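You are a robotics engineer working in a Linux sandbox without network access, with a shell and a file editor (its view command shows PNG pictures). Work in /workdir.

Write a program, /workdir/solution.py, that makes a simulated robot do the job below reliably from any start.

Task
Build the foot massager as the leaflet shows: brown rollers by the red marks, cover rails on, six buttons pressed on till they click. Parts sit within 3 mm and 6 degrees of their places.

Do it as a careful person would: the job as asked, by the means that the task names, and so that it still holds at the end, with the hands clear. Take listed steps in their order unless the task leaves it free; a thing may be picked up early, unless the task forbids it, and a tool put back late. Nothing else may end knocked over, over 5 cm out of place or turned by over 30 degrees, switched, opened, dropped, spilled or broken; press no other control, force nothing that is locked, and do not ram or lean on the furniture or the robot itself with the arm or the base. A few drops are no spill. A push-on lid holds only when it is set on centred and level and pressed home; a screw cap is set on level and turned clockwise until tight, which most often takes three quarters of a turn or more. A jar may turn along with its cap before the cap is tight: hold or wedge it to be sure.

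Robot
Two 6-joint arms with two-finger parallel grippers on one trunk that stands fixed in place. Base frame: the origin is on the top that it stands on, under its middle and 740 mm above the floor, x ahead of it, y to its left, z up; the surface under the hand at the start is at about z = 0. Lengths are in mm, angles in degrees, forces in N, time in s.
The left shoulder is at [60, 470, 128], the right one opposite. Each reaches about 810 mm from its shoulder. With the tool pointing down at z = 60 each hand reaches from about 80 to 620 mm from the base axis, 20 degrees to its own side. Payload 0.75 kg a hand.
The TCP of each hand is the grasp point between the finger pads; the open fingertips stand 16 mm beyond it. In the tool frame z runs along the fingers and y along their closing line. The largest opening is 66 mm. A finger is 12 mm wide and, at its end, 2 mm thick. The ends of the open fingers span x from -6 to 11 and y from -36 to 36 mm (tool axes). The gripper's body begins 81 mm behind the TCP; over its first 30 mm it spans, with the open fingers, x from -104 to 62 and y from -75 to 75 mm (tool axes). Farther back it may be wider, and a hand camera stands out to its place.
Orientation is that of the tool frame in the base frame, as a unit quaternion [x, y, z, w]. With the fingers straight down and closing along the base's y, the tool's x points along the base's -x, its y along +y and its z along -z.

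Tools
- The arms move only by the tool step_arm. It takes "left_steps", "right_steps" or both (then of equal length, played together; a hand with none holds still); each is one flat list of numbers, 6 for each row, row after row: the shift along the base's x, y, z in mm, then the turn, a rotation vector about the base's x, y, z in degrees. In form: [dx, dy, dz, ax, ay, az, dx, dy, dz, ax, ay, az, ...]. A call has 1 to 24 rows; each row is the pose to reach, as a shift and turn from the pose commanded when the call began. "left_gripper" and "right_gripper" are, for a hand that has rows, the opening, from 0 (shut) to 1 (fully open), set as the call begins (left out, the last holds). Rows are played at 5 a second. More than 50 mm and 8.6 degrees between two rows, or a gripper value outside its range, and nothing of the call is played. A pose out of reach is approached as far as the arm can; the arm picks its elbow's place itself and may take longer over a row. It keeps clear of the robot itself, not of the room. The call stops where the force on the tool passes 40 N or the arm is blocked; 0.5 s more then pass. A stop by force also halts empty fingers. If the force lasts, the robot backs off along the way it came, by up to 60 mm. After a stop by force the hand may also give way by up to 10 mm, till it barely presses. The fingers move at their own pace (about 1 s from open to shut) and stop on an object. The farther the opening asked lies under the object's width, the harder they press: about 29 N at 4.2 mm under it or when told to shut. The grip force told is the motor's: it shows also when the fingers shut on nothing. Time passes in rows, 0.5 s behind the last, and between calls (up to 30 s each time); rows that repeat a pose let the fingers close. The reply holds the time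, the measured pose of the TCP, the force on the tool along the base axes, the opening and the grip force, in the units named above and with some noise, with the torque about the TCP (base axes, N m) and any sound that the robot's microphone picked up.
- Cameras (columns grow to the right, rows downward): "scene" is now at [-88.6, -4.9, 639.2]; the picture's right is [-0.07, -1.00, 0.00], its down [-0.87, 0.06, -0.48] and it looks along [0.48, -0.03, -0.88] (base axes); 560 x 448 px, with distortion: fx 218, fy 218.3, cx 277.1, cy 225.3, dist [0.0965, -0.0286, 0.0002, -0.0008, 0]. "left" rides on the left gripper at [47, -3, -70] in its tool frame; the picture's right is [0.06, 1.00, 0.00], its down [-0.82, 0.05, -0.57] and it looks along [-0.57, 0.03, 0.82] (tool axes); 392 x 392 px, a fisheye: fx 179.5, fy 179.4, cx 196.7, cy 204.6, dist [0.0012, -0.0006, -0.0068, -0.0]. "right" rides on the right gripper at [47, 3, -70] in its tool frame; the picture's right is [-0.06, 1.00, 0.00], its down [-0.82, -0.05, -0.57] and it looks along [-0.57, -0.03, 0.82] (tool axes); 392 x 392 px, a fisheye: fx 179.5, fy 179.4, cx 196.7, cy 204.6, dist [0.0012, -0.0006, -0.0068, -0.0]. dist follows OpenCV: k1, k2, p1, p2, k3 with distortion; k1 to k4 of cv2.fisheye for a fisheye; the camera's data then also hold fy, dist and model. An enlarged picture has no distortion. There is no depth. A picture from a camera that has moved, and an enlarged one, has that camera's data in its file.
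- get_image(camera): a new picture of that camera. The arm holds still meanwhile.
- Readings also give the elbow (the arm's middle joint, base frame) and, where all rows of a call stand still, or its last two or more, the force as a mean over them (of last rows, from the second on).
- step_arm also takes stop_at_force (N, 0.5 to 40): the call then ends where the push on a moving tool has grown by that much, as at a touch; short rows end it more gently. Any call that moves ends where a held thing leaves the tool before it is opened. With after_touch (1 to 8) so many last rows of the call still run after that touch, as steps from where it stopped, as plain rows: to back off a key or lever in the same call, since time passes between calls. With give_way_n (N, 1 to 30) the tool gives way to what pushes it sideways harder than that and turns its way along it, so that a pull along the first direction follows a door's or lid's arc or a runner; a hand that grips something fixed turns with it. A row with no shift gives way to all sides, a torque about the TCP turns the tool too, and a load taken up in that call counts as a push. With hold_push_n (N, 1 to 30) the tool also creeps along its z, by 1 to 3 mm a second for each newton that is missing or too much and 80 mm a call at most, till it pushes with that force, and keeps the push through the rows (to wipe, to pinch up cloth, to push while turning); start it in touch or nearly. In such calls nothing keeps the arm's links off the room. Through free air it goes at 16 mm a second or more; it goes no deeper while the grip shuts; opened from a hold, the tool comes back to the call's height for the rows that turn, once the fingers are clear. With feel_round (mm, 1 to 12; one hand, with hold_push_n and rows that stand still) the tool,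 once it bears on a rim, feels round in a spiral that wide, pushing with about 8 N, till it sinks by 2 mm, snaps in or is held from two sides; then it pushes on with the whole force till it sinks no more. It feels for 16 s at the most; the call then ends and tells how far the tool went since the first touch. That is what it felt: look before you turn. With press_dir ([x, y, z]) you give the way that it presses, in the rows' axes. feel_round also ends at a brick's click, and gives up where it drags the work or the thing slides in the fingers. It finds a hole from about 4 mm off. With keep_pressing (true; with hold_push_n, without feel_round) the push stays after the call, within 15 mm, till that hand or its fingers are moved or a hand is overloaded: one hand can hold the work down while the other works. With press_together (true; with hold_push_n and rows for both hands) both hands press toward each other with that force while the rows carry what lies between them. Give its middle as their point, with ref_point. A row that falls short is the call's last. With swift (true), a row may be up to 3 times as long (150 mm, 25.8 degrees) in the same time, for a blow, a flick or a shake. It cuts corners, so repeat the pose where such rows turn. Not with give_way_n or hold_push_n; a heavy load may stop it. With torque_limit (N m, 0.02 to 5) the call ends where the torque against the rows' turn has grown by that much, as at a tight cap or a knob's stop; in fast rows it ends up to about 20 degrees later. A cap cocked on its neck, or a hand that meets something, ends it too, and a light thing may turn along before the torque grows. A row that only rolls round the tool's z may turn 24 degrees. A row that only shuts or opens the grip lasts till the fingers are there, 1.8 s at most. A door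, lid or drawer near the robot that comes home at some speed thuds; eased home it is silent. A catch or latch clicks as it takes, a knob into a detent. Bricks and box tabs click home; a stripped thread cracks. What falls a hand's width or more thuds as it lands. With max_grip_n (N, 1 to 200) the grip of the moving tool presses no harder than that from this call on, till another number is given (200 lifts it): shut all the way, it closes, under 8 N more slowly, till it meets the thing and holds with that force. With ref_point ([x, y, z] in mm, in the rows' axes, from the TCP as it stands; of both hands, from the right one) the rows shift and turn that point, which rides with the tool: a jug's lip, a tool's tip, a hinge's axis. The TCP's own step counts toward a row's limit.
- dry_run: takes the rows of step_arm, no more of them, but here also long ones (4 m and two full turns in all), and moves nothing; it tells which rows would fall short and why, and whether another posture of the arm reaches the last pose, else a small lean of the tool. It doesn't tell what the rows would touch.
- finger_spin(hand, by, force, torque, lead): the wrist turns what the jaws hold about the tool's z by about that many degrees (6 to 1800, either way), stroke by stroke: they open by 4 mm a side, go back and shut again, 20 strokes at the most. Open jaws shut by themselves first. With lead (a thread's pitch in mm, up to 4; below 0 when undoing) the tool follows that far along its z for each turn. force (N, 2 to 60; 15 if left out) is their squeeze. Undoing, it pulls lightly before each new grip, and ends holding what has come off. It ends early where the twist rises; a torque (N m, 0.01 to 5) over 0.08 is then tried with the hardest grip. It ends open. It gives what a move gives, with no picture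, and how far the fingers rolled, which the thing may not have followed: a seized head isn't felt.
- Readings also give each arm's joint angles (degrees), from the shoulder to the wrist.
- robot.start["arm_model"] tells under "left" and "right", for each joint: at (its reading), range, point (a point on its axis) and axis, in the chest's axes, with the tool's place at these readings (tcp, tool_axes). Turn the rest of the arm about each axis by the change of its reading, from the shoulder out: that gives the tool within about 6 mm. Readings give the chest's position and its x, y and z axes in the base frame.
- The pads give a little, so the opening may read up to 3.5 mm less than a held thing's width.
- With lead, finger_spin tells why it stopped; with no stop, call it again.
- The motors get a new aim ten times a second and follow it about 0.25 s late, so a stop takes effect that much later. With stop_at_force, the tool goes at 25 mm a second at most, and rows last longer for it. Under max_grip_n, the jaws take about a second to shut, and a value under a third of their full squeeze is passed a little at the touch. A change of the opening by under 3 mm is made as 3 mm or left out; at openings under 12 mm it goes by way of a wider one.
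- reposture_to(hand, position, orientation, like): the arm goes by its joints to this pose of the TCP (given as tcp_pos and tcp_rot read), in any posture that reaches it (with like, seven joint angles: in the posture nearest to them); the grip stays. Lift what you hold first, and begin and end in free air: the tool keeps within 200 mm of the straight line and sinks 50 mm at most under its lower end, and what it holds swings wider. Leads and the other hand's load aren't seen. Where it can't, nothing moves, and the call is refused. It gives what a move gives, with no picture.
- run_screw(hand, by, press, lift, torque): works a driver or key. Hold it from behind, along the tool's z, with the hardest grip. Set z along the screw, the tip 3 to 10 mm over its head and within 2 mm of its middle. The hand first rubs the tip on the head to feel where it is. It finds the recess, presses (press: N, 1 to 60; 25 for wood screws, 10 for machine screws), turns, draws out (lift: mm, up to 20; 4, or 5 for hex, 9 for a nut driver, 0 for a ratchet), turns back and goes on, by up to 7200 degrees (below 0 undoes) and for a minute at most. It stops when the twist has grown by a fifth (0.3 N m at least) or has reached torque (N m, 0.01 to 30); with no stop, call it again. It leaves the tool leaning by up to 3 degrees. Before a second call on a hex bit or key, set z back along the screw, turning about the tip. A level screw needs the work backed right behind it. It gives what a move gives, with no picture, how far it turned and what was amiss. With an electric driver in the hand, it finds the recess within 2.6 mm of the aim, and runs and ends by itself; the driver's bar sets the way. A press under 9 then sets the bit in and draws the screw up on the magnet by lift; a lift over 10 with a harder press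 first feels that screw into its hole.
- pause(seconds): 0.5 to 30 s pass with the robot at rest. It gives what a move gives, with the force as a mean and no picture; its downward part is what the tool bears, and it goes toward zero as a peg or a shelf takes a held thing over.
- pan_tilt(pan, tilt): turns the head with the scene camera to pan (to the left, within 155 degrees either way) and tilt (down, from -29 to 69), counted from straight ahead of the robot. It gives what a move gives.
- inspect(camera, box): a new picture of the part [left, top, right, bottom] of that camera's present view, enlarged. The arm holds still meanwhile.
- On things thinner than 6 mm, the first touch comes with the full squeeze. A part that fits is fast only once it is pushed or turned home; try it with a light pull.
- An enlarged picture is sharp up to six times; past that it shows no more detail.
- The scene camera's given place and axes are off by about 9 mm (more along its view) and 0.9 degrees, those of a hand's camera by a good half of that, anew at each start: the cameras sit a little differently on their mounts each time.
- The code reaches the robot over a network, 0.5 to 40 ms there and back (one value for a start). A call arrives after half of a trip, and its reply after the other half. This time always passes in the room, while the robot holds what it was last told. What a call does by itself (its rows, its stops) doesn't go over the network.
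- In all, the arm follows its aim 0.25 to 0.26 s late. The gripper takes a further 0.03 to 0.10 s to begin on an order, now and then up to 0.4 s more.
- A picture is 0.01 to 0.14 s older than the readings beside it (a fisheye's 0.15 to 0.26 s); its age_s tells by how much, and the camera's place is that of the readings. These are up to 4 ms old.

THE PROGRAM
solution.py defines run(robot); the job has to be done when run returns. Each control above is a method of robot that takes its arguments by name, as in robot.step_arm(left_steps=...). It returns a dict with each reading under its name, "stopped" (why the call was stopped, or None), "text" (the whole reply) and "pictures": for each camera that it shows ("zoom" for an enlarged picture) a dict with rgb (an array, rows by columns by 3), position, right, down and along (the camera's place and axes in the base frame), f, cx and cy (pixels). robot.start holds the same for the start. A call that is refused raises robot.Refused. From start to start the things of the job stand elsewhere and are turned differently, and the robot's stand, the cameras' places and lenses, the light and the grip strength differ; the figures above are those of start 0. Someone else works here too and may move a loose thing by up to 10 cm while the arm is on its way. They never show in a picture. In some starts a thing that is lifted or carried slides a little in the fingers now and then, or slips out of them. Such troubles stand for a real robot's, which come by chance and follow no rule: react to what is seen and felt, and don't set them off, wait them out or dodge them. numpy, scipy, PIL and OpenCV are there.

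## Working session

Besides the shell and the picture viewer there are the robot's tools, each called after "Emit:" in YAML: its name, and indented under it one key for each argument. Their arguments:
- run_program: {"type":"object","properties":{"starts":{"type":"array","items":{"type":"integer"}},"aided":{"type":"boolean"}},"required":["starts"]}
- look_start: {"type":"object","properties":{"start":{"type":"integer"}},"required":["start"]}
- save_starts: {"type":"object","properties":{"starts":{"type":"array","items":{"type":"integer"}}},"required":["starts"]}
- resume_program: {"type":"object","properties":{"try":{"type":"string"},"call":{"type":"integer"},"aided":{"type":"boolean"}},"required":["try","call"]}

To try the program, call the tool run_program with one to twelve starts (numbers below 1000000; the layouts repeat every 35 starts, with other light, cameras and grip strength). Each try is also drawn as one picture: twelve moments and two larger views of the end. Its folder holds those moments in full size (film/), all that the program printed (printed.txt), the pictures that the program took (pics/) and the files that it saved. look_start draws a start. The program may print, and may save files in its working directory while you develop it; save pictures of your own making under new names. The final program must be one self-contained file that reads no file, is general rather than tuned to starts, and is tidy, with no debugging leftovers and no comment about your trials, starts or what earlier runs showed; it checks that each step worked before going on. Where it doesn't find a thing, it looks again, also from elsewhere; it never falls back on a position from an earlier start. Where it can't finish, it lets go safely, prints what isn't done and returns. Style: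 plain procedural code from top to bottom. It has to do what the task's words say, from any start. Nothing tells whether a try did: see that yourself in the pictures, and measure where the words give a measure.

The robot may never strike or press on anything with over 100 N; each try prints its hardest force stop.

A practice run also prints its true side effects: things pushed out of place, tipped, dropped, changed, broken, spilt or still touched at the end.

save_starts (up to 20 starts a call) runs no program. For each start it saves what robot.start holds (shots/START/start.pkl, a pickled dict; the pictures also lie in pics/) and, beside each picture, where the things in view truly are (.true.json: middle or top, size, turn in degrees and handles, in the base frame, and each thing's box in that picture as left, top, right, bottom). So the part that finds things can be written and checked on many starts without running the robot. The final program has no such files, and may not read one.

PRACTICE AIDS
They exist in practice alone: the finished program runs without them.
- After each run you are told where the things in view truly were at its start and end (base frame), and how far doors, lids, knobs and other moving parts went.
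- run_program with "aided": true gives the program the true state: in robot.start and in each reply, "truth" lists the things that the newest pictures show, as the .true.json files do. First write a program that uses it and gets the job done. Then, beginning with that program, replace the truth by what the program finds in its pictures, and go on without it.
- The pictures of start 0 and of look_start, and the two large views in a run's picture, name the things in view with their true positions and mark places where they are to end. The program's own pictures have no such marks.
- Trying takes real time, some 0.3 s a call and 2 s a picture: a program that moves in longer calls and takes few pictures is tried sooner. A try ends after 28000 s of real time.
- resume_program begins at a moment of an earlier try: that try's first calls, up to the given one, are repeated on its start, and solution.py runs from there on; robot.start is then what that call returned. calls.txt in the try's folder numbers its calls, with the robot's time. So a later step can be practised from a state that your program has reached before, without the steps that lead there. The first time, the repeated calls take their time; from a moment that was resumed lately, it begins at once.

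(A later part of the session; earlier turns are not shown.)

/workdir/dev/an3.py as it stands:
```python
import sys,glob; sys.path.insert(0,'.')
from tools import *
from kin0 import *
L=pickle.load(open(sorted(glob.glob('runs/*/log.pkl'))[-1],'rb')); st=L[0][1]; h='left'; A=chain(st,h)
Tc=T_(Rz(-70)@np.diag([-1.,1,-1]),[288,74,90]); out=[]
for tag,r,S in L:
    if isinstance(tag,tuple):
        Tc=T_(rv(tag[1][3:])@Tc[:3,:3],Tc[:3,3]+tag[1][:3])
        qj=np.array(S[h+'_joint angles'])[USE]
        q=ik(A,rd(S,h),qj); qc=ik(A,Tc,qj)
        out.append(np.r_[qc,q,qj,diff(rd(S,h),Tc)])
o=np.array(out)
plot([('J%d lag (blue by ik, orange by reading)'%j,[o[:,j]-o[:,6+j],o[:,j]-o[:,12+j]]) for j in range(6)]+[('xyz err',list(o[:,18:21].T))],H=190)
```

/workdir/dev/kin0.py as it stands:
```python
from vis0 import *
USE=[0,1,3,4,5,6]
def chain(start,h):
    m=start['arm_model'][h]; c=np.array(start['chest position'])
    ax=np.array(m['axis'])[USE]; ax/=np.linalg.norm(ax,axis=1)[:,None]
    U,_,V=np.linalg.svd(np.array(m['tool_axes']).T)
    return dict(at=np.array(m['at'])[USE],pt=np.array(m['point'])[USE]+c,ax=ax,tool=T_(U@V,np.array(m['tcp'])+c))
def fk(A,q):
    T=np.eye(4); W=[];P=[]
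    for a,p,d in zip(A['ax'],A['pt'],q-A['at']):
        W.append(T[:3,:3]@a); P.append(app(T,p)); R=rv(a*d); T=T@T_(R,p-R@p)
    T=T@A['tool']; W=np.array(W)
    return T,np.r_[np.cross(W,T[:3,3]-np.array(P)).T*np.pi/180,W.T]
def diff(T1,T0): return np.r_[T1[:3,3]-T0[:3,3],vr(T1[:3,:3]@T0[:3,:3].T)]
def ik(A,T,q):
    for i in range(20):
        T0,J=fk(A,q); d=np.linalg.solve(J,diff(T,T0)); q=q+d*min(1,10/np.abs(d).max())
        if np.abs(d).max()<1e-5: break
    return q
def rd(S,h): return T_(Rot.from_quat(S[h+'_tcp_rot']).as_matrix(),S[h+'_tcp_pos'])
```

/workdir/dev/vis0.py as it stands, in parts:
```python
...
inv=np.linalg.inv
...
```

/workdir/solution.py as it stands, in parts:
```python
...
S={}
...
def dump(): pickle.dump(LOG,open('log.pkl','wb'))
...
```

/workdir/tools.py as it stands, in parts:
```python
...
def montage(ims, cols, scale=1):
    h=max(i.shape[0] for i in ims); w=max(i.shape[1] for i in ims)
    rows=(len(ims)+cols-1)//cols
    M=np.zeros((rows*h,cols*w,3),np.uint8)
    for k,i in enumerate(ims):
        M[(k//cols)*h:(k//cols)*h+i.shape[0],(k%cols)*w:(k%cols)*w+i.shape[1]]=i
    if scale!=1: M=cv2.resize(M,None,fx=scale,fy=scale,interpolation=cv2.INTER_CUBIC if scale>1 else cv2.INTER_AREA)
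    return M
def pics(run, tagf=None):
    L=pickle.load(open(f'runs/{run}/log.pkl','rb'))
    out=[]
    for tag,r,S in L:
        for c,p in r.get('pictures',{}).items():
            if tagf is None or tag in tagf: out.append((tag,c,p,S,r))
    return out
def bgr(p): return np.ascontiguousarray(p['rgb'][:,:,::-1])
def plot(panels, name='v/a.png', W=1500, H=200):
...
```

Emit:
run_program:
  starts: [0]
  aided: true

```text
start 0: the program ran to its end; ended at 131 s after 144 calls; force stops 0; side effects: none; picture: runs/008_start0/film.png
truly, at the start (base frame, mm): roller frame middle [329.0, 29.0, 29.0], turned -70.0 degrees; smooth foot roller middle [335.0, 267.0, 23.0], turned -89.0 degrees; ribbed foot roller middle [174.0, 251.0, 23.0], turned -140.0 degrees; knobbed foot roller middle [401.0, 269.0, 23.0], turned -89.0 degrees; ribbed foot roller middle [269.0, 266.0, 23.0], turned -89.0 degrees; smooth foot roller middle [273.0, -200.0, 23.0], turned -90.0 degrees; ribbed foot roller middle [423.0, -211.0, 23.0], turned -179.0 degrees; knobbed foot roller middle [103.0, -248.0, 16.0], turned 50.0 degrees; ribbed foot roller middle [339.0, -200.0, 23.0], turned -90.0 degrees; cover rail middle [300.0, 348.0, 14.0], turned -89.0 degrees; cover rail middle [298.0, 399.0, 14.0], turned -89.0 degrees; cover rail middle [305.0, -281.0, 14.0], turned -90.0 degrees; wooden button middle [53.0, -329.0, 9.0], turned 169.0 degrees; wooden button middle [230.0, -333.0, 17.0], turned -90.0 degrees; wooden button middle [280.0, -333.0, 17.0], turned -90.0 degrees; wooden button middle [330.0, -333.0, 17.0], turned -90.0 degrees
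truly, at the end (base frame, mm): roller frame middle [248.0, 21.0, 29.0], turned -69.0 degrees; smooth foot roller middle [335.0, 267.0, 23.0], turned -89.0 degrees; ribbed foot roller middle [174.0, 251.0, 23.0], turned -140.0 degrees; knobbed foot roller middle [401.0, 269.0, 23.0], turned -89.0 degrees; ribbed foot roller middle [269.0, 266.0, 23.0], turned -89.0 degrees; smooth foot roller middle [273.0, -200.0, 23.0], turned -90.0 degrees; ribbed foot roller middle [423.0, -211.0, 23.0], turned -179.0 degrees; knobbed foot roller middle [103.0, -248.0, 16.0], turned 50.0 degrees; ribbed foot roller middle [339.0, -200.0, 23.0], turned -90.0 degrees; cover rail middle [300.0, 348.0, 14.0], turned -89.0 degrees; cover rail middle [298.0, 399.0, 14.0], turned -89.0 degrees; cover rail middle [305.0, -281.0, 14.0], turned -90.0 degrees; wooden button middle [53.0, -329.0, 9.0], turned 169.0 degrees; wooden button middle [230.0, -333.0, 17.0], turned -90.0 degrees; wooden button middle [280.0, -333.0, 17.0], turned -90.0 degrees; wooden button middle [330.0, -333.0, 17.0], turned -90.0 degrees
(row 2: the arm is stretched; short by 200.0 mm and 0.0 degrees; no clear posture reaches the last pose from here)
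{'stopped': None, 'text': 'every row is in reach', 'every row is in reach': '', 'truth': [{'name': 'roller frame', 'centre': [248.0, 21.0, 29.0], 'size': [248.0, 212.0, 57.0], 'yaw': -69.0, 'tilt': 0, 'foot_top_z': [0.0, 57.0]}, {'name': 'smooth foot roller', 'centre': [335.0, 267.0, 23.0], 'size': [106.0, 31.0, 31.0], 'yaw': -89.0, 'tilt': 3, 'foot_top_z': [7.0, 40.0]}, {'name': 'ribbed foot roller', 'centre': [174.0, 251.0, 23.0], 'size': [106.0, 31.0, 31.0], 'yaw': -140.0, 'tilt': 11, 'foot_top_z': [5.0, 41.0]}, {'name': 'knobbed foot roller', 'centre': [401.0, 269.0, 23.0], 'size': [106.0, 31.0, 31.0], 'yaw': -89.0, 'tilt': 3, 'foot_top_z': [7.0, 40.0]}, {'name': 'ribbed foot roller', 'centre': [269.0, 266.0, 23.0], 'size': [106.0, 31.0, 31.0], 'yaw': -89.0, 'tilt': 3, 'foot_top_z': [7.0, 40.0]}, {'name': 'smooth foot roller', 'centre': [273.0, -200.0, 23.0], 'size': [106.0, 31.0, 31.0], 'yaw': -90.0, 'tilt': 3, 'foot_top_z': [7.0, 40.0]}, {'name': 'ribbed foot roller', 'centre': [423.0, -211.0, 23.0], 'size': [106.0, 31.0, 31.0], 'yaw': -179.0, 'tilt': 11, 'foot_top_z': [5.0, 41.0]}, {'name': 'knobbed foot roller', 'centre': [103.0, -248.0, 16.0], 'size': [106.0, 31.0, 31.0], 'yaw': 50.0, 'tilt': 0, 'foot_top_z': [0.0, 31.0]}, {'name': 'ribbed foot roller', 'centre': [339.0, -200.0, 23.0], 'size': [106.0, 31.0, 31.0], 'yaw': -90.0, 'tilt': 3, 'foot_top_z': [7.0, 40.0]}, {'name': 'cover rail', 'centre': [300.0, 348.0, 14.0], 'size': [22.0, 210.0, 12.0], 'yaw': -89.0, 'tilt': 0, 'foot_top_z': [8.0, 20.0]}, {'name': 'cover rail', 'centre': [298.0, 399.0, 14.0], 'size': [22.0, 210.0, 12.0], 'yaw': -89.0, 'tilt': 0, 'foot_top_z': [8.0, 20.0]}, {'name': 'cover rail', 'centre': [305.0, -281.0, 14.0], 'size': [22.0, 210.0, 12.0], 'yaw': -90.0, 'tilt': 0, 'foot_top_z': [8.0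, 20.0]}, {'name': 'wooden button', 'centre': [53.0, -329.0, 9.0], 'size': [21.0, 21.0, 18.0], 'yaw': 169.0, 'tilt': 0, 'foot_top_z': [0.0, 18.0]}, {'name': 'wooden button', 'centre': [230.0, -333.0, 17.0], 'size': [21.0, 21.0, 18.0], 'yaw': -90.0, 'tilt': 0, 'foot_top_z': [8.0, 26.0]}, {'name': 'wooden button', 'centre': [280.0, -333.0, 17.0], 'size': [21.0, 21.0, 18.0], 'yaw': -90.0, 'tilt': 0, 'foot_top_z': [8.0, 26.0]}, {'name': 'wooden button', 'centre': [330.0, -333.0, 17.0], 'size': [21.0, 21.0, 18.0], 'yaw': -90.0, 'tilt': 0, 'foot_top_z': [8.0, 26.0]}], 'pictures': {}}
```

```bash
cd /workdir; python3 dev/an3.py
```

```text
(no output)
```

View /workdir/v/a.png

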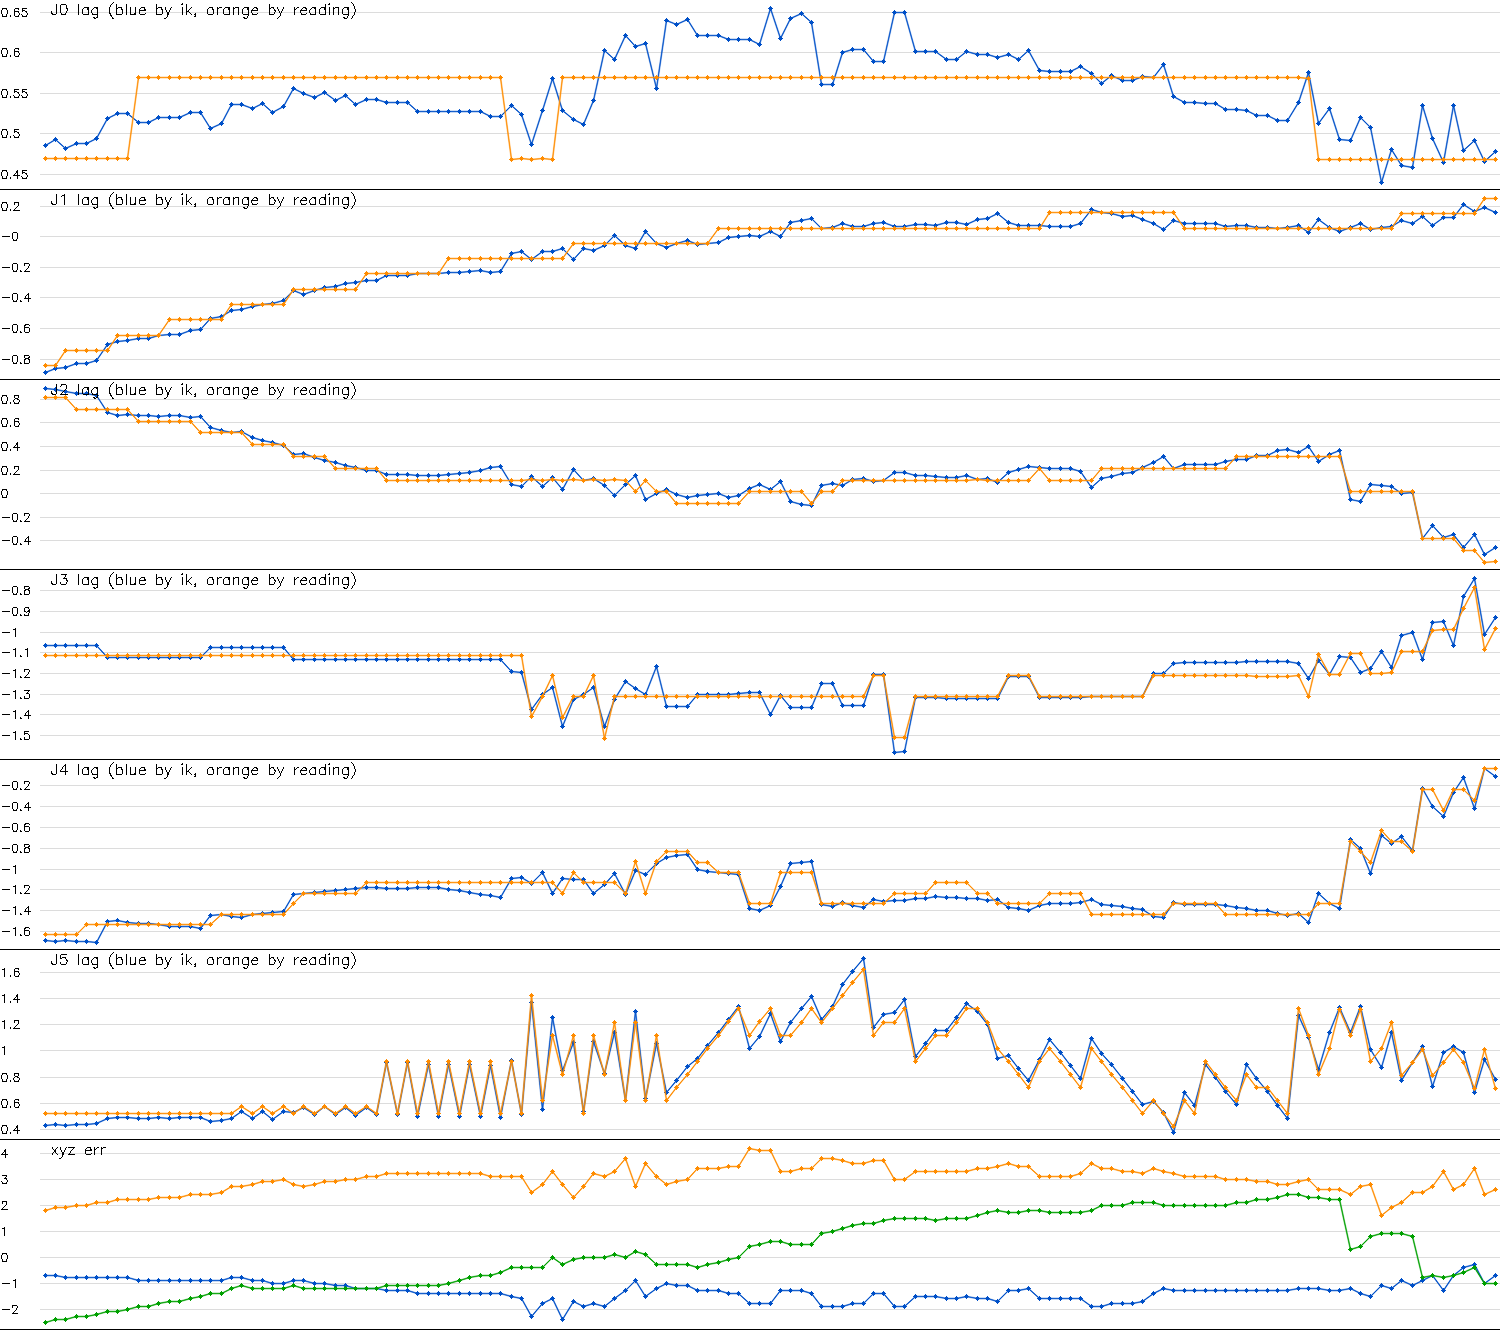

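```bash
cd /workdir
mkdir -p src; cat > src/10_geometry.py <<'E'
# ---------------------------------------------------------------- poses and cameras

def turn(vector):
    """Rotation matrix (or matrices) of a rotation vector in degrees."""
    return Rotation.from_rotvec(np.asarray(vector, float), degrees=True).as_matrix()


def turn_z(angle):
    return turn([0, 0, angle])


def turn_vector(R):
    return Rotation.from_matrix(R).as_rotvec(degrees=True)


def pose(R=None, p=(0, 0, 0)):
    T = np.eye(4)
    if R is not None:
        T[:3, :3] = R
    T[:3, 3] = p
    return T


def unit(v):
    v = np.asarray(v, float)
    return v / (norm(v, axis=-1, keepdims=True) + 1e-12)


def nearest_rotation(M):
    U, _, V = np.linalg.svd(M)
    return U @ V


def carry(T, points):
    return np.asarray(points, float) @ T[:3, :3].T + T[:3, 3]


def shifted(T, shift):
    return pose(T[:3, :3], T[:3, 3] + shift)


def nudged(T, x):
    """T after a small shift and turn x along its own axes."""
    return T @ pose(turn(x[3:]), x[:3])


def gap(T1, T0):
    """Shift and turn, along the outer axes, that lead from T0 to T1."""
    return np.r_[T1[:3, 3] - T0[:3, 3], turn_vector(T1[:3, :3] @ T0[:3, :3].T)]


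def angle_between(a, b):
    return np.degrees(np.arccos(np.clip(unit(a) @ unit(b), -1, 1)))


def heading(v):
    return np.degrees(np.arctan2(v[1], v[0]))


def told_camera(picture):
    axes = np.stack([picture["right"], picture["down"], picture["along"]], 1)
    return pose(nearest_rotation(axes), picture["position"])


def project(picture, X):
    """Pixels of points given in the camera's axes."""
    x, y, z = X[..., 0], X[..., 1], X[..., 2]
    if picture.get("model") == "fisheye":
        r = np.hypot(x, y) + 1e-9
        t = np.minimum(np.arctan2(r, z), 1.6)
        s = t * np.polyval(np.r_[picture["dist"][::-1], 1], t * t) / r
        a, b = x * s, y * s
    else:
        a, b = x / np.maximum(z, 1e-3), y / np.maximum(z, 1e-3)
        if picture.get("model") == "radial":
            k1, k2, _, _, k3 = picture["dist"]
            s = np.polyval([k3, k2, k1, 1], np.minimum(a * a + b * b, 3))
            a, b = a * s, b * s
    return np.stack([picture["cx"] + picture["f"] * a,
                     picture["cy"] + picture.get("fy", picture["f"]) * b], -1)
E
cat > src/20_arm.py <<'E'
# ---------------------------------------------------------------- the arms

def make_arm(start, hand):
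    model = start["arm_model"][hand]
    chest = np.array(start["chest position"])
    arm = {"hand": hand, "side": 1 if hand == "left" else -1,
           "at": np.array(model["at"])[JOINTS], "range": np.array(model["range"])[JOINTS],
           "points": np.array(model["point"])[JOINTS] + chest, "axes": unit(np.array(model["axis"])[JOINTS]),
           "tool": pose(nearest_rotation(np.array(model["tool_axes"]).T), np.array(model["tcp"]) + chest),
           "play": PLAY.copy(), "lag": np.zeros(6), "way": np.zeros(6), "errors": np.zeros(len(ERROR_SPREAD)),
           "views": [], "held": None}
    read_arm(arm, start)
    arm["told mount"] = inv(arm["read"]) @ told_camera(start["pictures"][hand])
    arm["mount"] = arm["told mount"].copy()
    return arm


def chain(arm, q):
    """The tool's pose, and each joint's axis and a point on it, at the joint angles q."""
    T, axes, points = np.eye(4), [], []
    for R, axis, point in zip(turn(arm["axes"] * (q - arm["at"])[:, None]), arm["axes"], arm["points"]):
        axes.append(T[:3, :3] @ axis)
        points.append(carry(T, point))
        T = T @ pose(R, point - R @ point)
    return T @ arm["tool"], np.array(axes), np.array(points)


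def jacobian(arm, q):
    T, axes, points = chain(arm, q)
    return T, np.r_[np.radians(np.cross(axes, T[:3, 3] - points)).T, axes.T]


def solve_joints(arm, goal, q):
    """Joint angles near q that bring the tool to the goal; None where there are none."""
    for _ in range(40):
        T, J = jacobian(arm, q)
        miss = gap(goal, T)
        if norm(miss) < 0.002:
            return q
        step = np.linalg.solve(J.T @ J + 1e-5 * np.eye(6), J.T @ miss)
        q = q + step * min(1, 20 / np.abs(step).max())
    return None


def read_arm(arm, reply):
    hand = arm["hand"]
    arm["read"] = pose(Rotation.from_quat(reply[hand + "_tcp_rot"]).as_matrix(), reply[hand + "_tcp_pos"])
    q = np.array(reply[hand + "_joint angles"])[JOINTS]
    T, J = jacobian(arm, q)
    arm["q"] = q + np.linalg.solve(J.T @ J + 0.5 * np.eye(6), J.T @ gap(arm["read"], T))
    arm["opening"] = reply[hand + "_opening"]
E
cat > src/00_head.py <<'E'
import cv2
import numpy as np
from numpy.linalg import inv, norm
from scipy.optimize import least_squares
from scipy.spatial.transform import Rotation

JOINTS = [0, 1, 3, 4, 5, 6]
PLAY = np.array([0.2, 0.85, 0.5, 0.22, 0.25, 0.3])
ERROR_SPREAD = np.ones(6)
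DOWN = np.diag([-1.0, 1.0, -1.0])
E
cat > dev/e4.py <<'E'
import pickle
LOG=[]
def run(robot):
    st=robot.start; arms={h:make_arm(st,h) for h in('left','right')}; S=dict(st)
    def note(r,tag=''):
        if 'left_tcp_pos' in r:
            S.update(r)
            for a in arms.values(): read_arm(a,r)
        LOG.append((tag,r,{k:v for k,v in S.items() if k not in('pictures','truth')})); return r
    note(st,'start')
    def go(a,q,hold=2,**kw):
        q0=a['q']; n=2
        while True:
            Ts=[chain(a,q0+(q-q0)*k/n)[0] for k in range(n+1)]
            g=np.array([gap(Ts[k+1],Ts[k]) for k in range(n)])
            if norm(g[:,:3],axis=1).max()<40 and norm(g[:,3:],axis=1).max()<8: break
            n+=1
        Ts+=[Ts[-1]]*hold
        for i in range(0,len(Ts)-1,20):
            r=note(robot.step_arm(**{a['hand']+'_steps':[float(v) for T in Ts[i+1:i+21] for v in gap(T,Ts[i])]},**kw))
            if r['stopped']: print(r['stopped'])
    def jq(a,p,yaw,tilt=(0,0)):
        s=a['side']; az=heading(np.array(p)-a['points'][0])
        q=solve_joints(a,pose(turn(np.r_[tilt,0])@turn_z(az)@DOWN,p),np.array([-s*az,10,90,0,70,0.]))
        if q is None: return None
        g=pose(turn(np.r_[tilt,0])@turn_z(yaw)@DOWN,p)
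        d=(yaw-az+180)%360-180
        best=None
        for sg in(1,-1):
            q1=q.copy(); q1[5]+=sg*d
            if best is None or norm(gap(g,chain(a,q1)[0]))<norm(gap(g,chain(a,best)[0])): best=q1
        q=solve_joints(a,g,best)
        if q is None or (q<a['range'][:,0]+8).any() or (q>a['range'][:,1]-8).any() or q[2]<25 or q[4]<20: return None
        return q
    park={h:jq(a,[280,350*a['side'],280],0) for h,a in arms.items()}
    for h,a in arms.items(): go(a,park[h])
    note(robot.pan_tilt(pan=0,tilt=60))
    p=note(robot.get_image(camera='scene'),'scene')['pictures']['scene']; C=inv(told_camera(p))
    for x0,x1 in((20,340),(300,700)):
        for y0,y1 in((-500,30),(-30,500)):
            uv=project(p,carry(C,[(x,y,0) for x in(x0,x1) for y in(y0,y1)]))
            note(robot.inspect(camera='scene',box=[int(v) for v in np.r_[uv.min(0),uv.max(0)]]),'tile')
    F=[t for t in st['truth'] if t['name']=='roller frame'][0]; c=np.array(F['centre'])
    uv=project(p,carry(C,[c+(x,y,0) for x in(-170,170) for y in(-170,170)]))
    note(robot.inspect(camera='scene',box=[int(v) for v in np.r_[uv.min(0),uv.max(0)]]),'fzoom')
    rng=np.random.default_rng(int(c[0]*7+c[1]))
    for h,a in arms.items():
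        note(robot.get_image(camera=h),'park')
        k=0
        while k<16:
            p=np.array([rng.uniform(150,340),a['side']*rng.uniform(-40,280),rng.uniform(110,200)])
            d=c[:2]-p[:2]; yaw=heading(d)+rng.uniform(-50,50) if norm(d)>90 else rng.uniform(-180,180)
            q=jq(a,p,yaw,rng.normal(size=2)*12)
            if q is None: continue
            if min(chain(a,a['q']+(q-a['q'])*t)[0][2,3] for t in np.linspace(0,1,12))<105: continue
            if max(chain(a,a['q']+(q-a['q'])*t)[0][0,3] for t in np.linspace(0,1,12))>360: continue
            go(a,q); note(robot.get_image(camera=h),'cal'); k+=1
        go(a,park[h])
        for g in(.6,.3):
            go(a,a['q'],hold=4,**{h+'_gripper':g}); note(robot.get_image(camera=h),'fing')
        go(a,a['q'],hold=4,**{h+'_gripper':1})
    pickle.dump(LOG,open('log.pkl','wb'))
E
cat src/00_head.py src/10_geometry.py src/20_arm.py dev/e4.py > solution.py; python3 -c "
import pickle
exec(open('solution.py').read())
st=pickle.load(open('shots/0/start.pkl','rb'))
for h in ('left','right'):
    a=make_arm(st,h); print(a['q'],a['at'],a['told mount'].round(3))
"
```

```text
[ 6.33817736e+01  3.56594304e+01  3.87689909e+01 -3.53971450e-02
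  1.06492996e+02  6.30958802e+01] [6.3350e+01 3.5630e+01 3.8820e+01 1.0000e-02 1.0652e+02 6.3060e+01] [[ 5.9000e-02 -8.1700e-01 -5.7400e-01  4.8312e+01]
 [ 9.9800e-01  4.8000e-02  3.3000e-02 -2.1650e+00]
 [ 1.0000e-03 -5.7500e-01  8.1800e-01 -7.0353e+01]
 [ 0.0000e+00  0.0000e+00  0.0000e+00  1.0000e+00]]
[ 3.78994767e+01 -4.25787788e+00  8.87431325e+01  1.77232131e-02
  9.63169300e+01  3.77291916e+01] [ 3.793e+01 -4.220e+00  8.874e+01 -1.000e-02  9.633e+01  3.774e+01] [[-6.0000e-02 -8.1700e-01 -5.7400e-01  4.6809e+01]
 [ 9.9800e-01 -4.8000e-02 -3.5000e-02  3.3200e+00]
 [ 1.0000e-03 -5.7500e-01  8.1800e-01 -7.1364e+01]
 [ 0.0000e+00  0.0000e+00  0.0000e+00  1.0000e+00]]
```

Emit:
run_program:
  starts: [4,5,12,26,27,31]
  aided: true

```text
start 4: the program ran to its end; ended at 111 s after 89 calls; force stops 0; side effects: none; picture: runs/009_start4/film.png
truly, at the start (base frame, mm): roller frame middle [372.0, 40.0, 29.0], turned 173.0 degrees; smooth foot roller middle [390.0, 263.0, 23.0], turned -94.0 degrees; ribbed foot roller middle [258.0, 271.0, 23.0], turned -94.0 degrees; knobbed foot roller middle [456.0, 259.0, 23.0], turned -94.0 degrees; ribbed foot roller middle [324.0, 267.0, 23.0], turned -94.0 degrees; smooth foot roller middle [323.0, -200.0, 23.0], turned -90.0 degrees; ribbed foot roller middle [483.0, -180.0, 23.0], turned -97.0 degrees; knobbed foot roller middle [98.0, -123.0, 16.0], turned -123.0 degrees; ribbed foot roller middle [389.0, -200.0, 23.0], turned -90.0 degrees; cover rail middle [361.0, 346.0, 14.0], turned -94.0 degrees; cover rail middle [364.0, 397.0, 14.0], turned -94.0 degrees; cover rail middle [355.0, -281.0, 14.0], turned -90.0 degrees; wooden button middle [123.0, -341.0, 9.0], turned 102.0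 degrees; wooden button middle [170.0, -382.0, 9.0], turned 72.0 degrees; wooden button middle [330.0, -333.0, 17.0], turned -90.0 degrees; wooden button middle [380.0, -333.0, 17.0], turned -90.0 degrees
truly, at the end (base frame, mm): roller frame middle [372.0, 40.0, 29.0], turned 173.0 degrees; smooth foot roller middle [390.0, 263.0, 23.0], turned -94.0 degrees; ribbed foot roller middle [258.0, 271.0, 23.0], turned -94.0 degrees; knobbed foot roller middle [456.0, 259.0, 23.0], turned -94.0 degrees; ribbed foot roller middle [324.0, 267.0, 23.0], turned -94.0 degrees; smooth foot roller middle [323.0, -200.0, 23.0], turned -90.0 degrees; ribbed foot roller middle [483.0, -180.0, 23.0], turned -97.0 degrees; knobbed foot roller middle [98.0, -123.0, 16.0], turned -123.0 degrees; ribbed foot roller middle [389.0, -200.0, 23.0], turned -90.0 degrees; cover rail middle [361.0, 346.0, 14.0], turned -94.0 degrees; cover rail middle [364.0, 397.0, 14.0], turned -94.0 degrees; cover rail middle [355.0, -281.0, 14.0], turned -90.0 degrees; wooden button middle [123.0, -341.0, 9.0], turned 102.0 degrees; wooden button middle [170.0, -382.0, 9.0], turned 72.0 degrees; wooden button middle [330.0, -333.0, 17.0], turned -90.0 degrees; wooden button middle [380.0, -333.0, 17.0], turned -90.0 degrees

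start 5: the program ran to its end; ended at 109 s after 87 calls; force stops 0; side effects: none; picture: runs/009_start5/film.png
truly, at the start (base frame, mm): roller frame middle [355.0, 27.0, 29.0], turned 93.0 degrees; smooth foot roller middle [365.0, 281.0, 23.0], turned -91.0 degrees; ribbed foot roller middle [233.0, 283.0, 23.0], turned -91.0 degrees; knobbed foot roller middle [464.0, 290.0, 23.0], turned -5.0 degrees; ribbed foot roller middle [299.0, 282.0, 23.0], turned -91.0 degrees; smooth foot roller middle [323.0, -200.0, 23.0], turned -90.0 degrees; ribbed foot roller middle [487.0, -210.0, 23.0], turned -91.0 degrees; knobbed foot roller middle [143.0, -78.0, 16.0], turned 27.0 degrees; ribbed foot roller middle [389.0, -200.0, 23.0], turned -90.0 degrees; cover rail middle [332.0, 362.0, 14.0], turned -91.0 degrees; cover rail middle [333.0, 413.0, 14.0], turned -91.0 degrees; cover rail middle [355.0, -281.0, 14.0], turned -90.0 degrees; wooden button middle [101.0, -320.0, 9.0], turned -135.0 degrees; wooden button middle [279.0, -362.0, 12.0], turned -29.0 degrees; wooden button middle [336.0, -397.0, 10.0], turned 167.0 degrees; wooden button middle [380.0, -333.0, 17.0], turned -90.0 degrees
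truly, at the end (base frame, mm): roller frame middle [355.0, 27.0, 29.0], turned 93.0 degrees; smooth foot roller middle [365.0, 281.0, 23.0], turned -91.0 degrees; ribbed foot roller middle [233.0, 283.0, 23.0], turned -91.0 degrees; knobbed foot roller middle [464.0, 290.0, 23.0], turned -5.0 degrees; ribbed foot roller middle [299.0, 282.0, 23.0], turned -91.0 degrees; smooth foot roller middle [323.0, -200.0, 23.0], turned -90.0 degrees; ribbed foot roller middle [487.0, -210.0, 23.0], turned -91.0 degrees; knobbed foot roller middle [143.0, -78.0, 16.0], turned 27.0 degrees; ribbed foot roller middle [389.0, -200.0, 23.0], turned -90.0 degrees; cover rail middle [332.0, 362.0, 14.0], turned -91.0 degrees; cover rail middle [333.0, 413.0, 14.0], turned -91.0 degrees; cover rail middle [355.0, -281.0, 14.0], turned -90.0 degrees; wooden button middle [101.0, -320.0, 9.0], turned -135.0 degrees; wooden button middle [279.0, -362.0, 12.0], turned -29.0 degrees; wooden button middle [336.0, -397.0, 10.0], turned 167.0 degrees; wooden button middle [380.0, -333.0, 17.0], turned -90.0 degrees

start 12: the program ran to its end; ended at 126 s after 91 calls; force stops 0; side effects: none; picture: runs/009_start12/film.png
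truly, at the start (base frame, mm): roller frame middle [228.0, 7.0, 29.0], turned 0.0 degrees; smooth foot roller middle [368.0, 268.0, 23.0], turned -96.0 degrees; ribbed foot roller middle [237.0, 281.0, 23.0], turned -96.0 degrees; knobbed foot roller middle [502.0, 168.0, 15.0], turned -108.0 degrees; ribbed foot roller middle [303.0, 275.0, 23.0], turned -96.0 degrees; smooth foot roller middle [323.0, -200.0, 23.0], turned -90.0 degrees; ribbed foot roller middle [513.0, -128.0, 15.0], turned 92.0 degrees; knobbed foot roller middle [175.0, -146.0, 19.0], turned 176.0 degrees; ribbed foot roller middle [389.0, -200.0, 23.0], turned -90.0 degrees; cover rail middle [343.0, 352.0, 14.0], turned -96.0 degrees; cover rail middle [349.0, 402.0, 14.0], turned -96.0 degrees; cover rail middle [355.0, -281.0, 14.0], turned -90.0 degrees; wooden button middle [159.0, -361.0, 9.0], turned 47.0 degrees; wooden button middle [280.0, -333.0, 17.0], turned -90.0 degrees; wooden button middle [343.0, -325.0, 17.0], turned 128.0 degrees; wooden button middle [380.0, -333.0, 17.0], turned -90.0 degrees
truly, at the end (base frame, mm): roller frame middle [228.0, 7.0, 29.0], turned 0.0 degrees; smooth foot roller middle [368.0, 268.0, 23.0], turned -96.0 degrees; ribbed foot roller middle [237.0, 281.0, 23.0], turned -96.0 degrees; knobbed foot roller middle [502.0, 168.0, 15.0], turned -108.0 degrees; ribbed foot roller middle [303.0, 275.0, 23.0], turned -96.0 degrees; smooth foot roller middle [323.0, -200.0, 23.0], turned -90.0 degrees; ribbed foot roller middle [513.0, -128.0, 15.0], turned 92.0 degrees; knobbed foot roller middle [175.0, -146.0, 19.0], turned 176.0 degrees; ribbed foot roller middle [389.0, -200.0, 23.0], turned -90.0 degrees; cover rail middle [343.0, 352.0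, 14.0], turned -96.0 degrees; cover rail middle [349.0, 402.0, 14.0], turned -96.0 degrees; cover rail middle [355.0, -281.0, 14.0], turned -90.0 degrees; wooden button middle [159.0, -361.0, 9.0], turned 47.0 degrees; wooden button middle [280.0, -333.0, 17.0], turned -90.0 degrees; wooden button middle [343.0, -325.0, 17.0], turned 128.0 degrees; wooden button middle [380.0, -333.0, 17.0], turned -90.0 degrees

start 26: the program ran to its end; ended at 125 s after 90 calls; force stops 0; side effects: none; picture: runs/009_start26/film.png
truly, at the start (base frame, mm): roller frame middle [238.0, 25.0, 29.0], turned -105.0 degrees; smooth foot roller middle [389.0, 260.0, 23.0], turned -90.0 degrees; ribbed foot roller middle [225.0, 274.0, 23.0], turned -3.0 degrees; knobbed foot roller middle [628.0, 341.0, 16.0], turned 98.0 degrees; ribbed foot roller middle [323.0, 260.0, 23.0], turned -90.0 degrees; smooth foot roller middle [323.0, -200.0, 23.0], turned -90.0 degrees; ribbed foot roller middle [455.0, -200.0, 23.0], turned -90.0 degrees; knobbed foot roller middle [257.0, -200.0, 23.0], turned -90.0 degrees; ribbed foot roller middle [389.0, -200.0, 23.0], turned -90.0 degrees; cover rail middle [355.0, 341.0, 14.0], turned -90.0 degrees; cover rail middle [355.0, 392.0, 14.0], turned -90.0 degrees; cover rail middle [355.0, -281.0, 14.0], turned -90.0 degrees; wooden button middle [158.0, -363.0, 9.0], turned -54.0 degrees; wooden button middle [250.0, -326.0, 17.0], turned 139.0 degrees; wooden button middle [322.0, -326.0, 17.0], turned 49.0 degrees; wooden button middle [374.0, -380.0, 9.0], turned 46.0 degrees
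truly, at the end (base frame, mm): roller frame middle [238.0, 25.0, 29.0], turned -105.0 degrees; smooth foot roller middle [389.0, 260.0, 23.0], turned -90.0 degrees; ribbed foot roller middle [225.0, 274.0, 23.0], turned -3.0 degrees; knobbed foot roller middle [628.0, 341.0, 16.0], turned 98.0 degrees; ribbed foot roller middle [323.0, 260.0, 23.0], turned -90.0 degrees; smooth foot roller middle [323.0, -200.0, 23.0], turned -90.0 degrees; ribbed foot roller middle [455.0, -200.0, 23.0], turned -90.0 degrees; knobbed foot roller middle [257.0, -200.0, 23.0], turned -90.0 degrees; ribbed foot roller middle [389.0, -200.0, 23.0], turned -90.0 degrees; cover rail middle [355.0, 341.0, 14.0], turned -90.0 degrees; cover rail middle [355.0, 392.0, 14.0], turned -90.0 degrees; cover rail middle [355.0, -281.0, 14.0], turned -90.0 degrees; wooden button middle [158.0, -363.0, 9.0], turned -54.0 degrees; wooden button middle [250.0, -326.0, 17.0], turned 139.0 degrees; wooden button middle [322.0, -326.0, 17.0], turned 49.0 degrees; wooden button middle [374.0, -380.0, 9.0], turned 46.0 degrees

start 27: the program ran to its end; ended at 98 s after 87 calls; force stops 0; side effects: none; picture: runs/009_start27/film.png
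truly, at the start (base frame, mm): roller frame middle [379.0, 43.0, 29.0], turned 90.0 degrees; smooth foot roller middle [389.0, 260.0, 23.0], turned -90.0 degrees; ribbed foot roller middle [225.0, 261.0, 23.0], turned -7.0 degrees; knobbed foot roller middle [496.0, 241.0, 23.0], turned 84.0 degrees; ribbed foot roller middle [323.0, 260.0, 23.0], turned -90.0 degrees; smooth foot roller middle [323.0, -192.0, 23.0], turned -87.0 degrees; ribbed foot roller middle [455.0, -185.0, 23.0], turned -87.0 degrees; knobbed foot roller middle [78.0, -175.0, 16.0], turned 67.0 degrees; ribbed foot roller middle [389.0, -189.0, 23.0], turned -87.0 degrees; cover rail middle [355.0, 341.0, 14.0], turned -90.0 degrees; cover rail middle [355.0, 392.0, 14.0], turned -90.0 degrees; cover rail middle [359.0, -271.0, 14.0], turned -87.0 degrees; wooden button middle [119.0, -351.0, 9.0], turned -4.0 degrees; wooden button middle [278.0, -325.0, 17.0], turned -119.0 degrees; wooden button middle [337.0, -325.0, 17.0], turned -87.0 degrees; wooden button middle [387.0, -322.0, 17.0], turned -87.0 degrees
truly, at the end (base frame, mm): roller frame middle [379.0, 43.0, 29.0], turned 90.0 degrees; smooth foot roller middle [389.0, 260.0, 23.0], turned -90.0 degrees; ribbed foot roller middle [225.0, 261.0, 23.0], turned -7.0 degrees; knobbed foot roller middle [496.0, 241.0, 23.0], turned 84.0 degrees; ribbed foot roller middle [323.0, 260.0, 23.0], turned -90.0 degrees; smooth foot roller middle [323.0, -192.0, 23.0], turned -87.0 degrees; ribbed foot roller middle [455.0, -185.0, 23.0], turned -87.0 degrees; knobbed foot roller middle [78.0, -175.0, 16.0], turned 67.0 degrees; ribbed foot roller middle [389.0, -189.0, 23.0], turned -87.0 degrees; cover rail middle [355.0, 341.0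, 14.0], turned -90.0 degrees; cover rail middle [355.0, 392.0, 14.0], turned -90.0 degrees; cover rail middle [359.0, -271.0, 14.0], turned -87.0 degrees; wooden button middle [119.0, -351.0, 9.0], turned -4.0 degrees; wooden button middle [278.0, -325.0, 17.0], turned -119.0 degrees; wooden button middle [337.0, -325.0, 17.0], turned -87.0 degrees; wooden button middle [387.0, -322.0, 17.0], turned -87.0 degrees

start 31: the program ran to its end; ended at 117 s after 90 calls; force stops 0; side effects: none; picture: runs/009_start31/film.png
truly, at the start (base frame, mm): roller frame middle [296.0, 21.0, 29.0], turned -89.0 degrees; smooth foot roller middle [373.0, 272.0, 23.0], turned -92.0 degrees; ribbed foot roller middle [239.0, 246.0, 23.0], turned -94.0 degrees; knobbed foot roller middle [439.0, 269.0, 23.0], turned -92.0 degrees; ribbed foot roller middle [307.0, 275.0, 23.0], turned -92.0 degrees; smooth foot roller middle [323.0, -200.0, 23.0], turned -90.0 degrees; ribbed foot roller middle [455.0, -200.0, 23.0], turned -90.0 degrees; knobbed foot roller middle [102.0, -228.0, 16.0], turned -152.0 degrees; ribbed foot roller middle [389.0, -200.0, 23.0], turned -90.0 degrees; cover rail middle [342.0, 354.0, 14.0], turned -92.0 degrees; cover rail middle [345.0, 405.0, 14.0], turned -92.0 degrees; cover rail middle [355.0, -281.0, 14.0], turned -90.0 degrees; wooden button middle [145.0, -371.0, 9.0], turned 124.0 degrees; wooden button middle [177.0, -338.0, 9.0], turned 13.0 degrees; wooden button middle [351.0, -384.0, 9.0], turned 171.0 degrees; wooden button middle [393.0, -361.0, 12.0], turned 1.0 degrees
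truly, at the end (base frame, mm): roller frame middle [296.0, 21.0, 29.0], turned -89.0 degrees; smooth foot roller middle [373.0, 272.0, 23.0], turned -92.0 degrees; ribbed foot roller middle [239.0, 246.0, 23.0], turned -94.0 degrees; knobbed foot roller middle [439.0, 269.0, 23.0], turned -92.0 degrees; ribbed foot roller middle [307.0, 275.0, 23.0], turned -92.0 degrees; smooth foot roller middle [323.0, -200.0, 23.0], turned -90.0 degrees; ribbed foot roller middle [455.0, -200.0, 23.0], turned -90.0 degrees; knobbed foot roller middle [102.0, -228.0, 16.0], turned -152.0 degrees; ribbed foot roller middle [389.0, -200.0, 23.0], turned -90.0 degrees; cover rail middle [342.0, 354.0, 14.0], turned -92.0 degrees; cover rail middle [345.0, 405.0, 14.0], turned -92.0 degrees; cover rail middle [355.0, -281.0, 14.0], turned -90.0 degrees; wooden button middle [145.0, -371.0, 9.0], turned 124.0 degrees; wooden button middle [177.0, -338.0, 9.0], turned 13.0 degrees; wooden button middle [351.0, -384.0, 9.0], turned 171.0 degrees; wooden button middle [393.0, -361.0, 12.0], turned 1.0 degrees
```

```bash
cd /workdir; python3 -c "
from tools import *
ims=[]
for s in (4,5,12,26,27,31):
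    P=pics(f'009_start{s}',('scene',)); ims.append(bgr(P[0][2])[:380])
cv2.imwrite('v/a.png',montage(ims,3,1.1))
ims=[]
for s in (12,26):
    P=pics(f'009_start{s}',('tile','fzoom')); ims+=[bgr(P[k][2]) for k in (3,2,4,1,0)]+[bgr(pics(f'009_start{s}',('park',))[0][2])]
    print([(p[2]['rgb'].shape,p[2]['f']) for p in P])
cv2.imwrite('v/b.png',montage(ims,3,1))
"
```

```text
[((445, 560, 3), 635.8), ((445, 560, 3), 638.3), ((445, 560, 3), 788.5), ((445, 560, 3), 790.6), ((445, 560, 3), 982.8)]
[((445, 560, 3), 635.6), ((445, 560, 3), 638.3), ((445, 560, 3), 785.0), ((445, 560, 3), 792.0), ((445, 560, 3), 999.3)]
```

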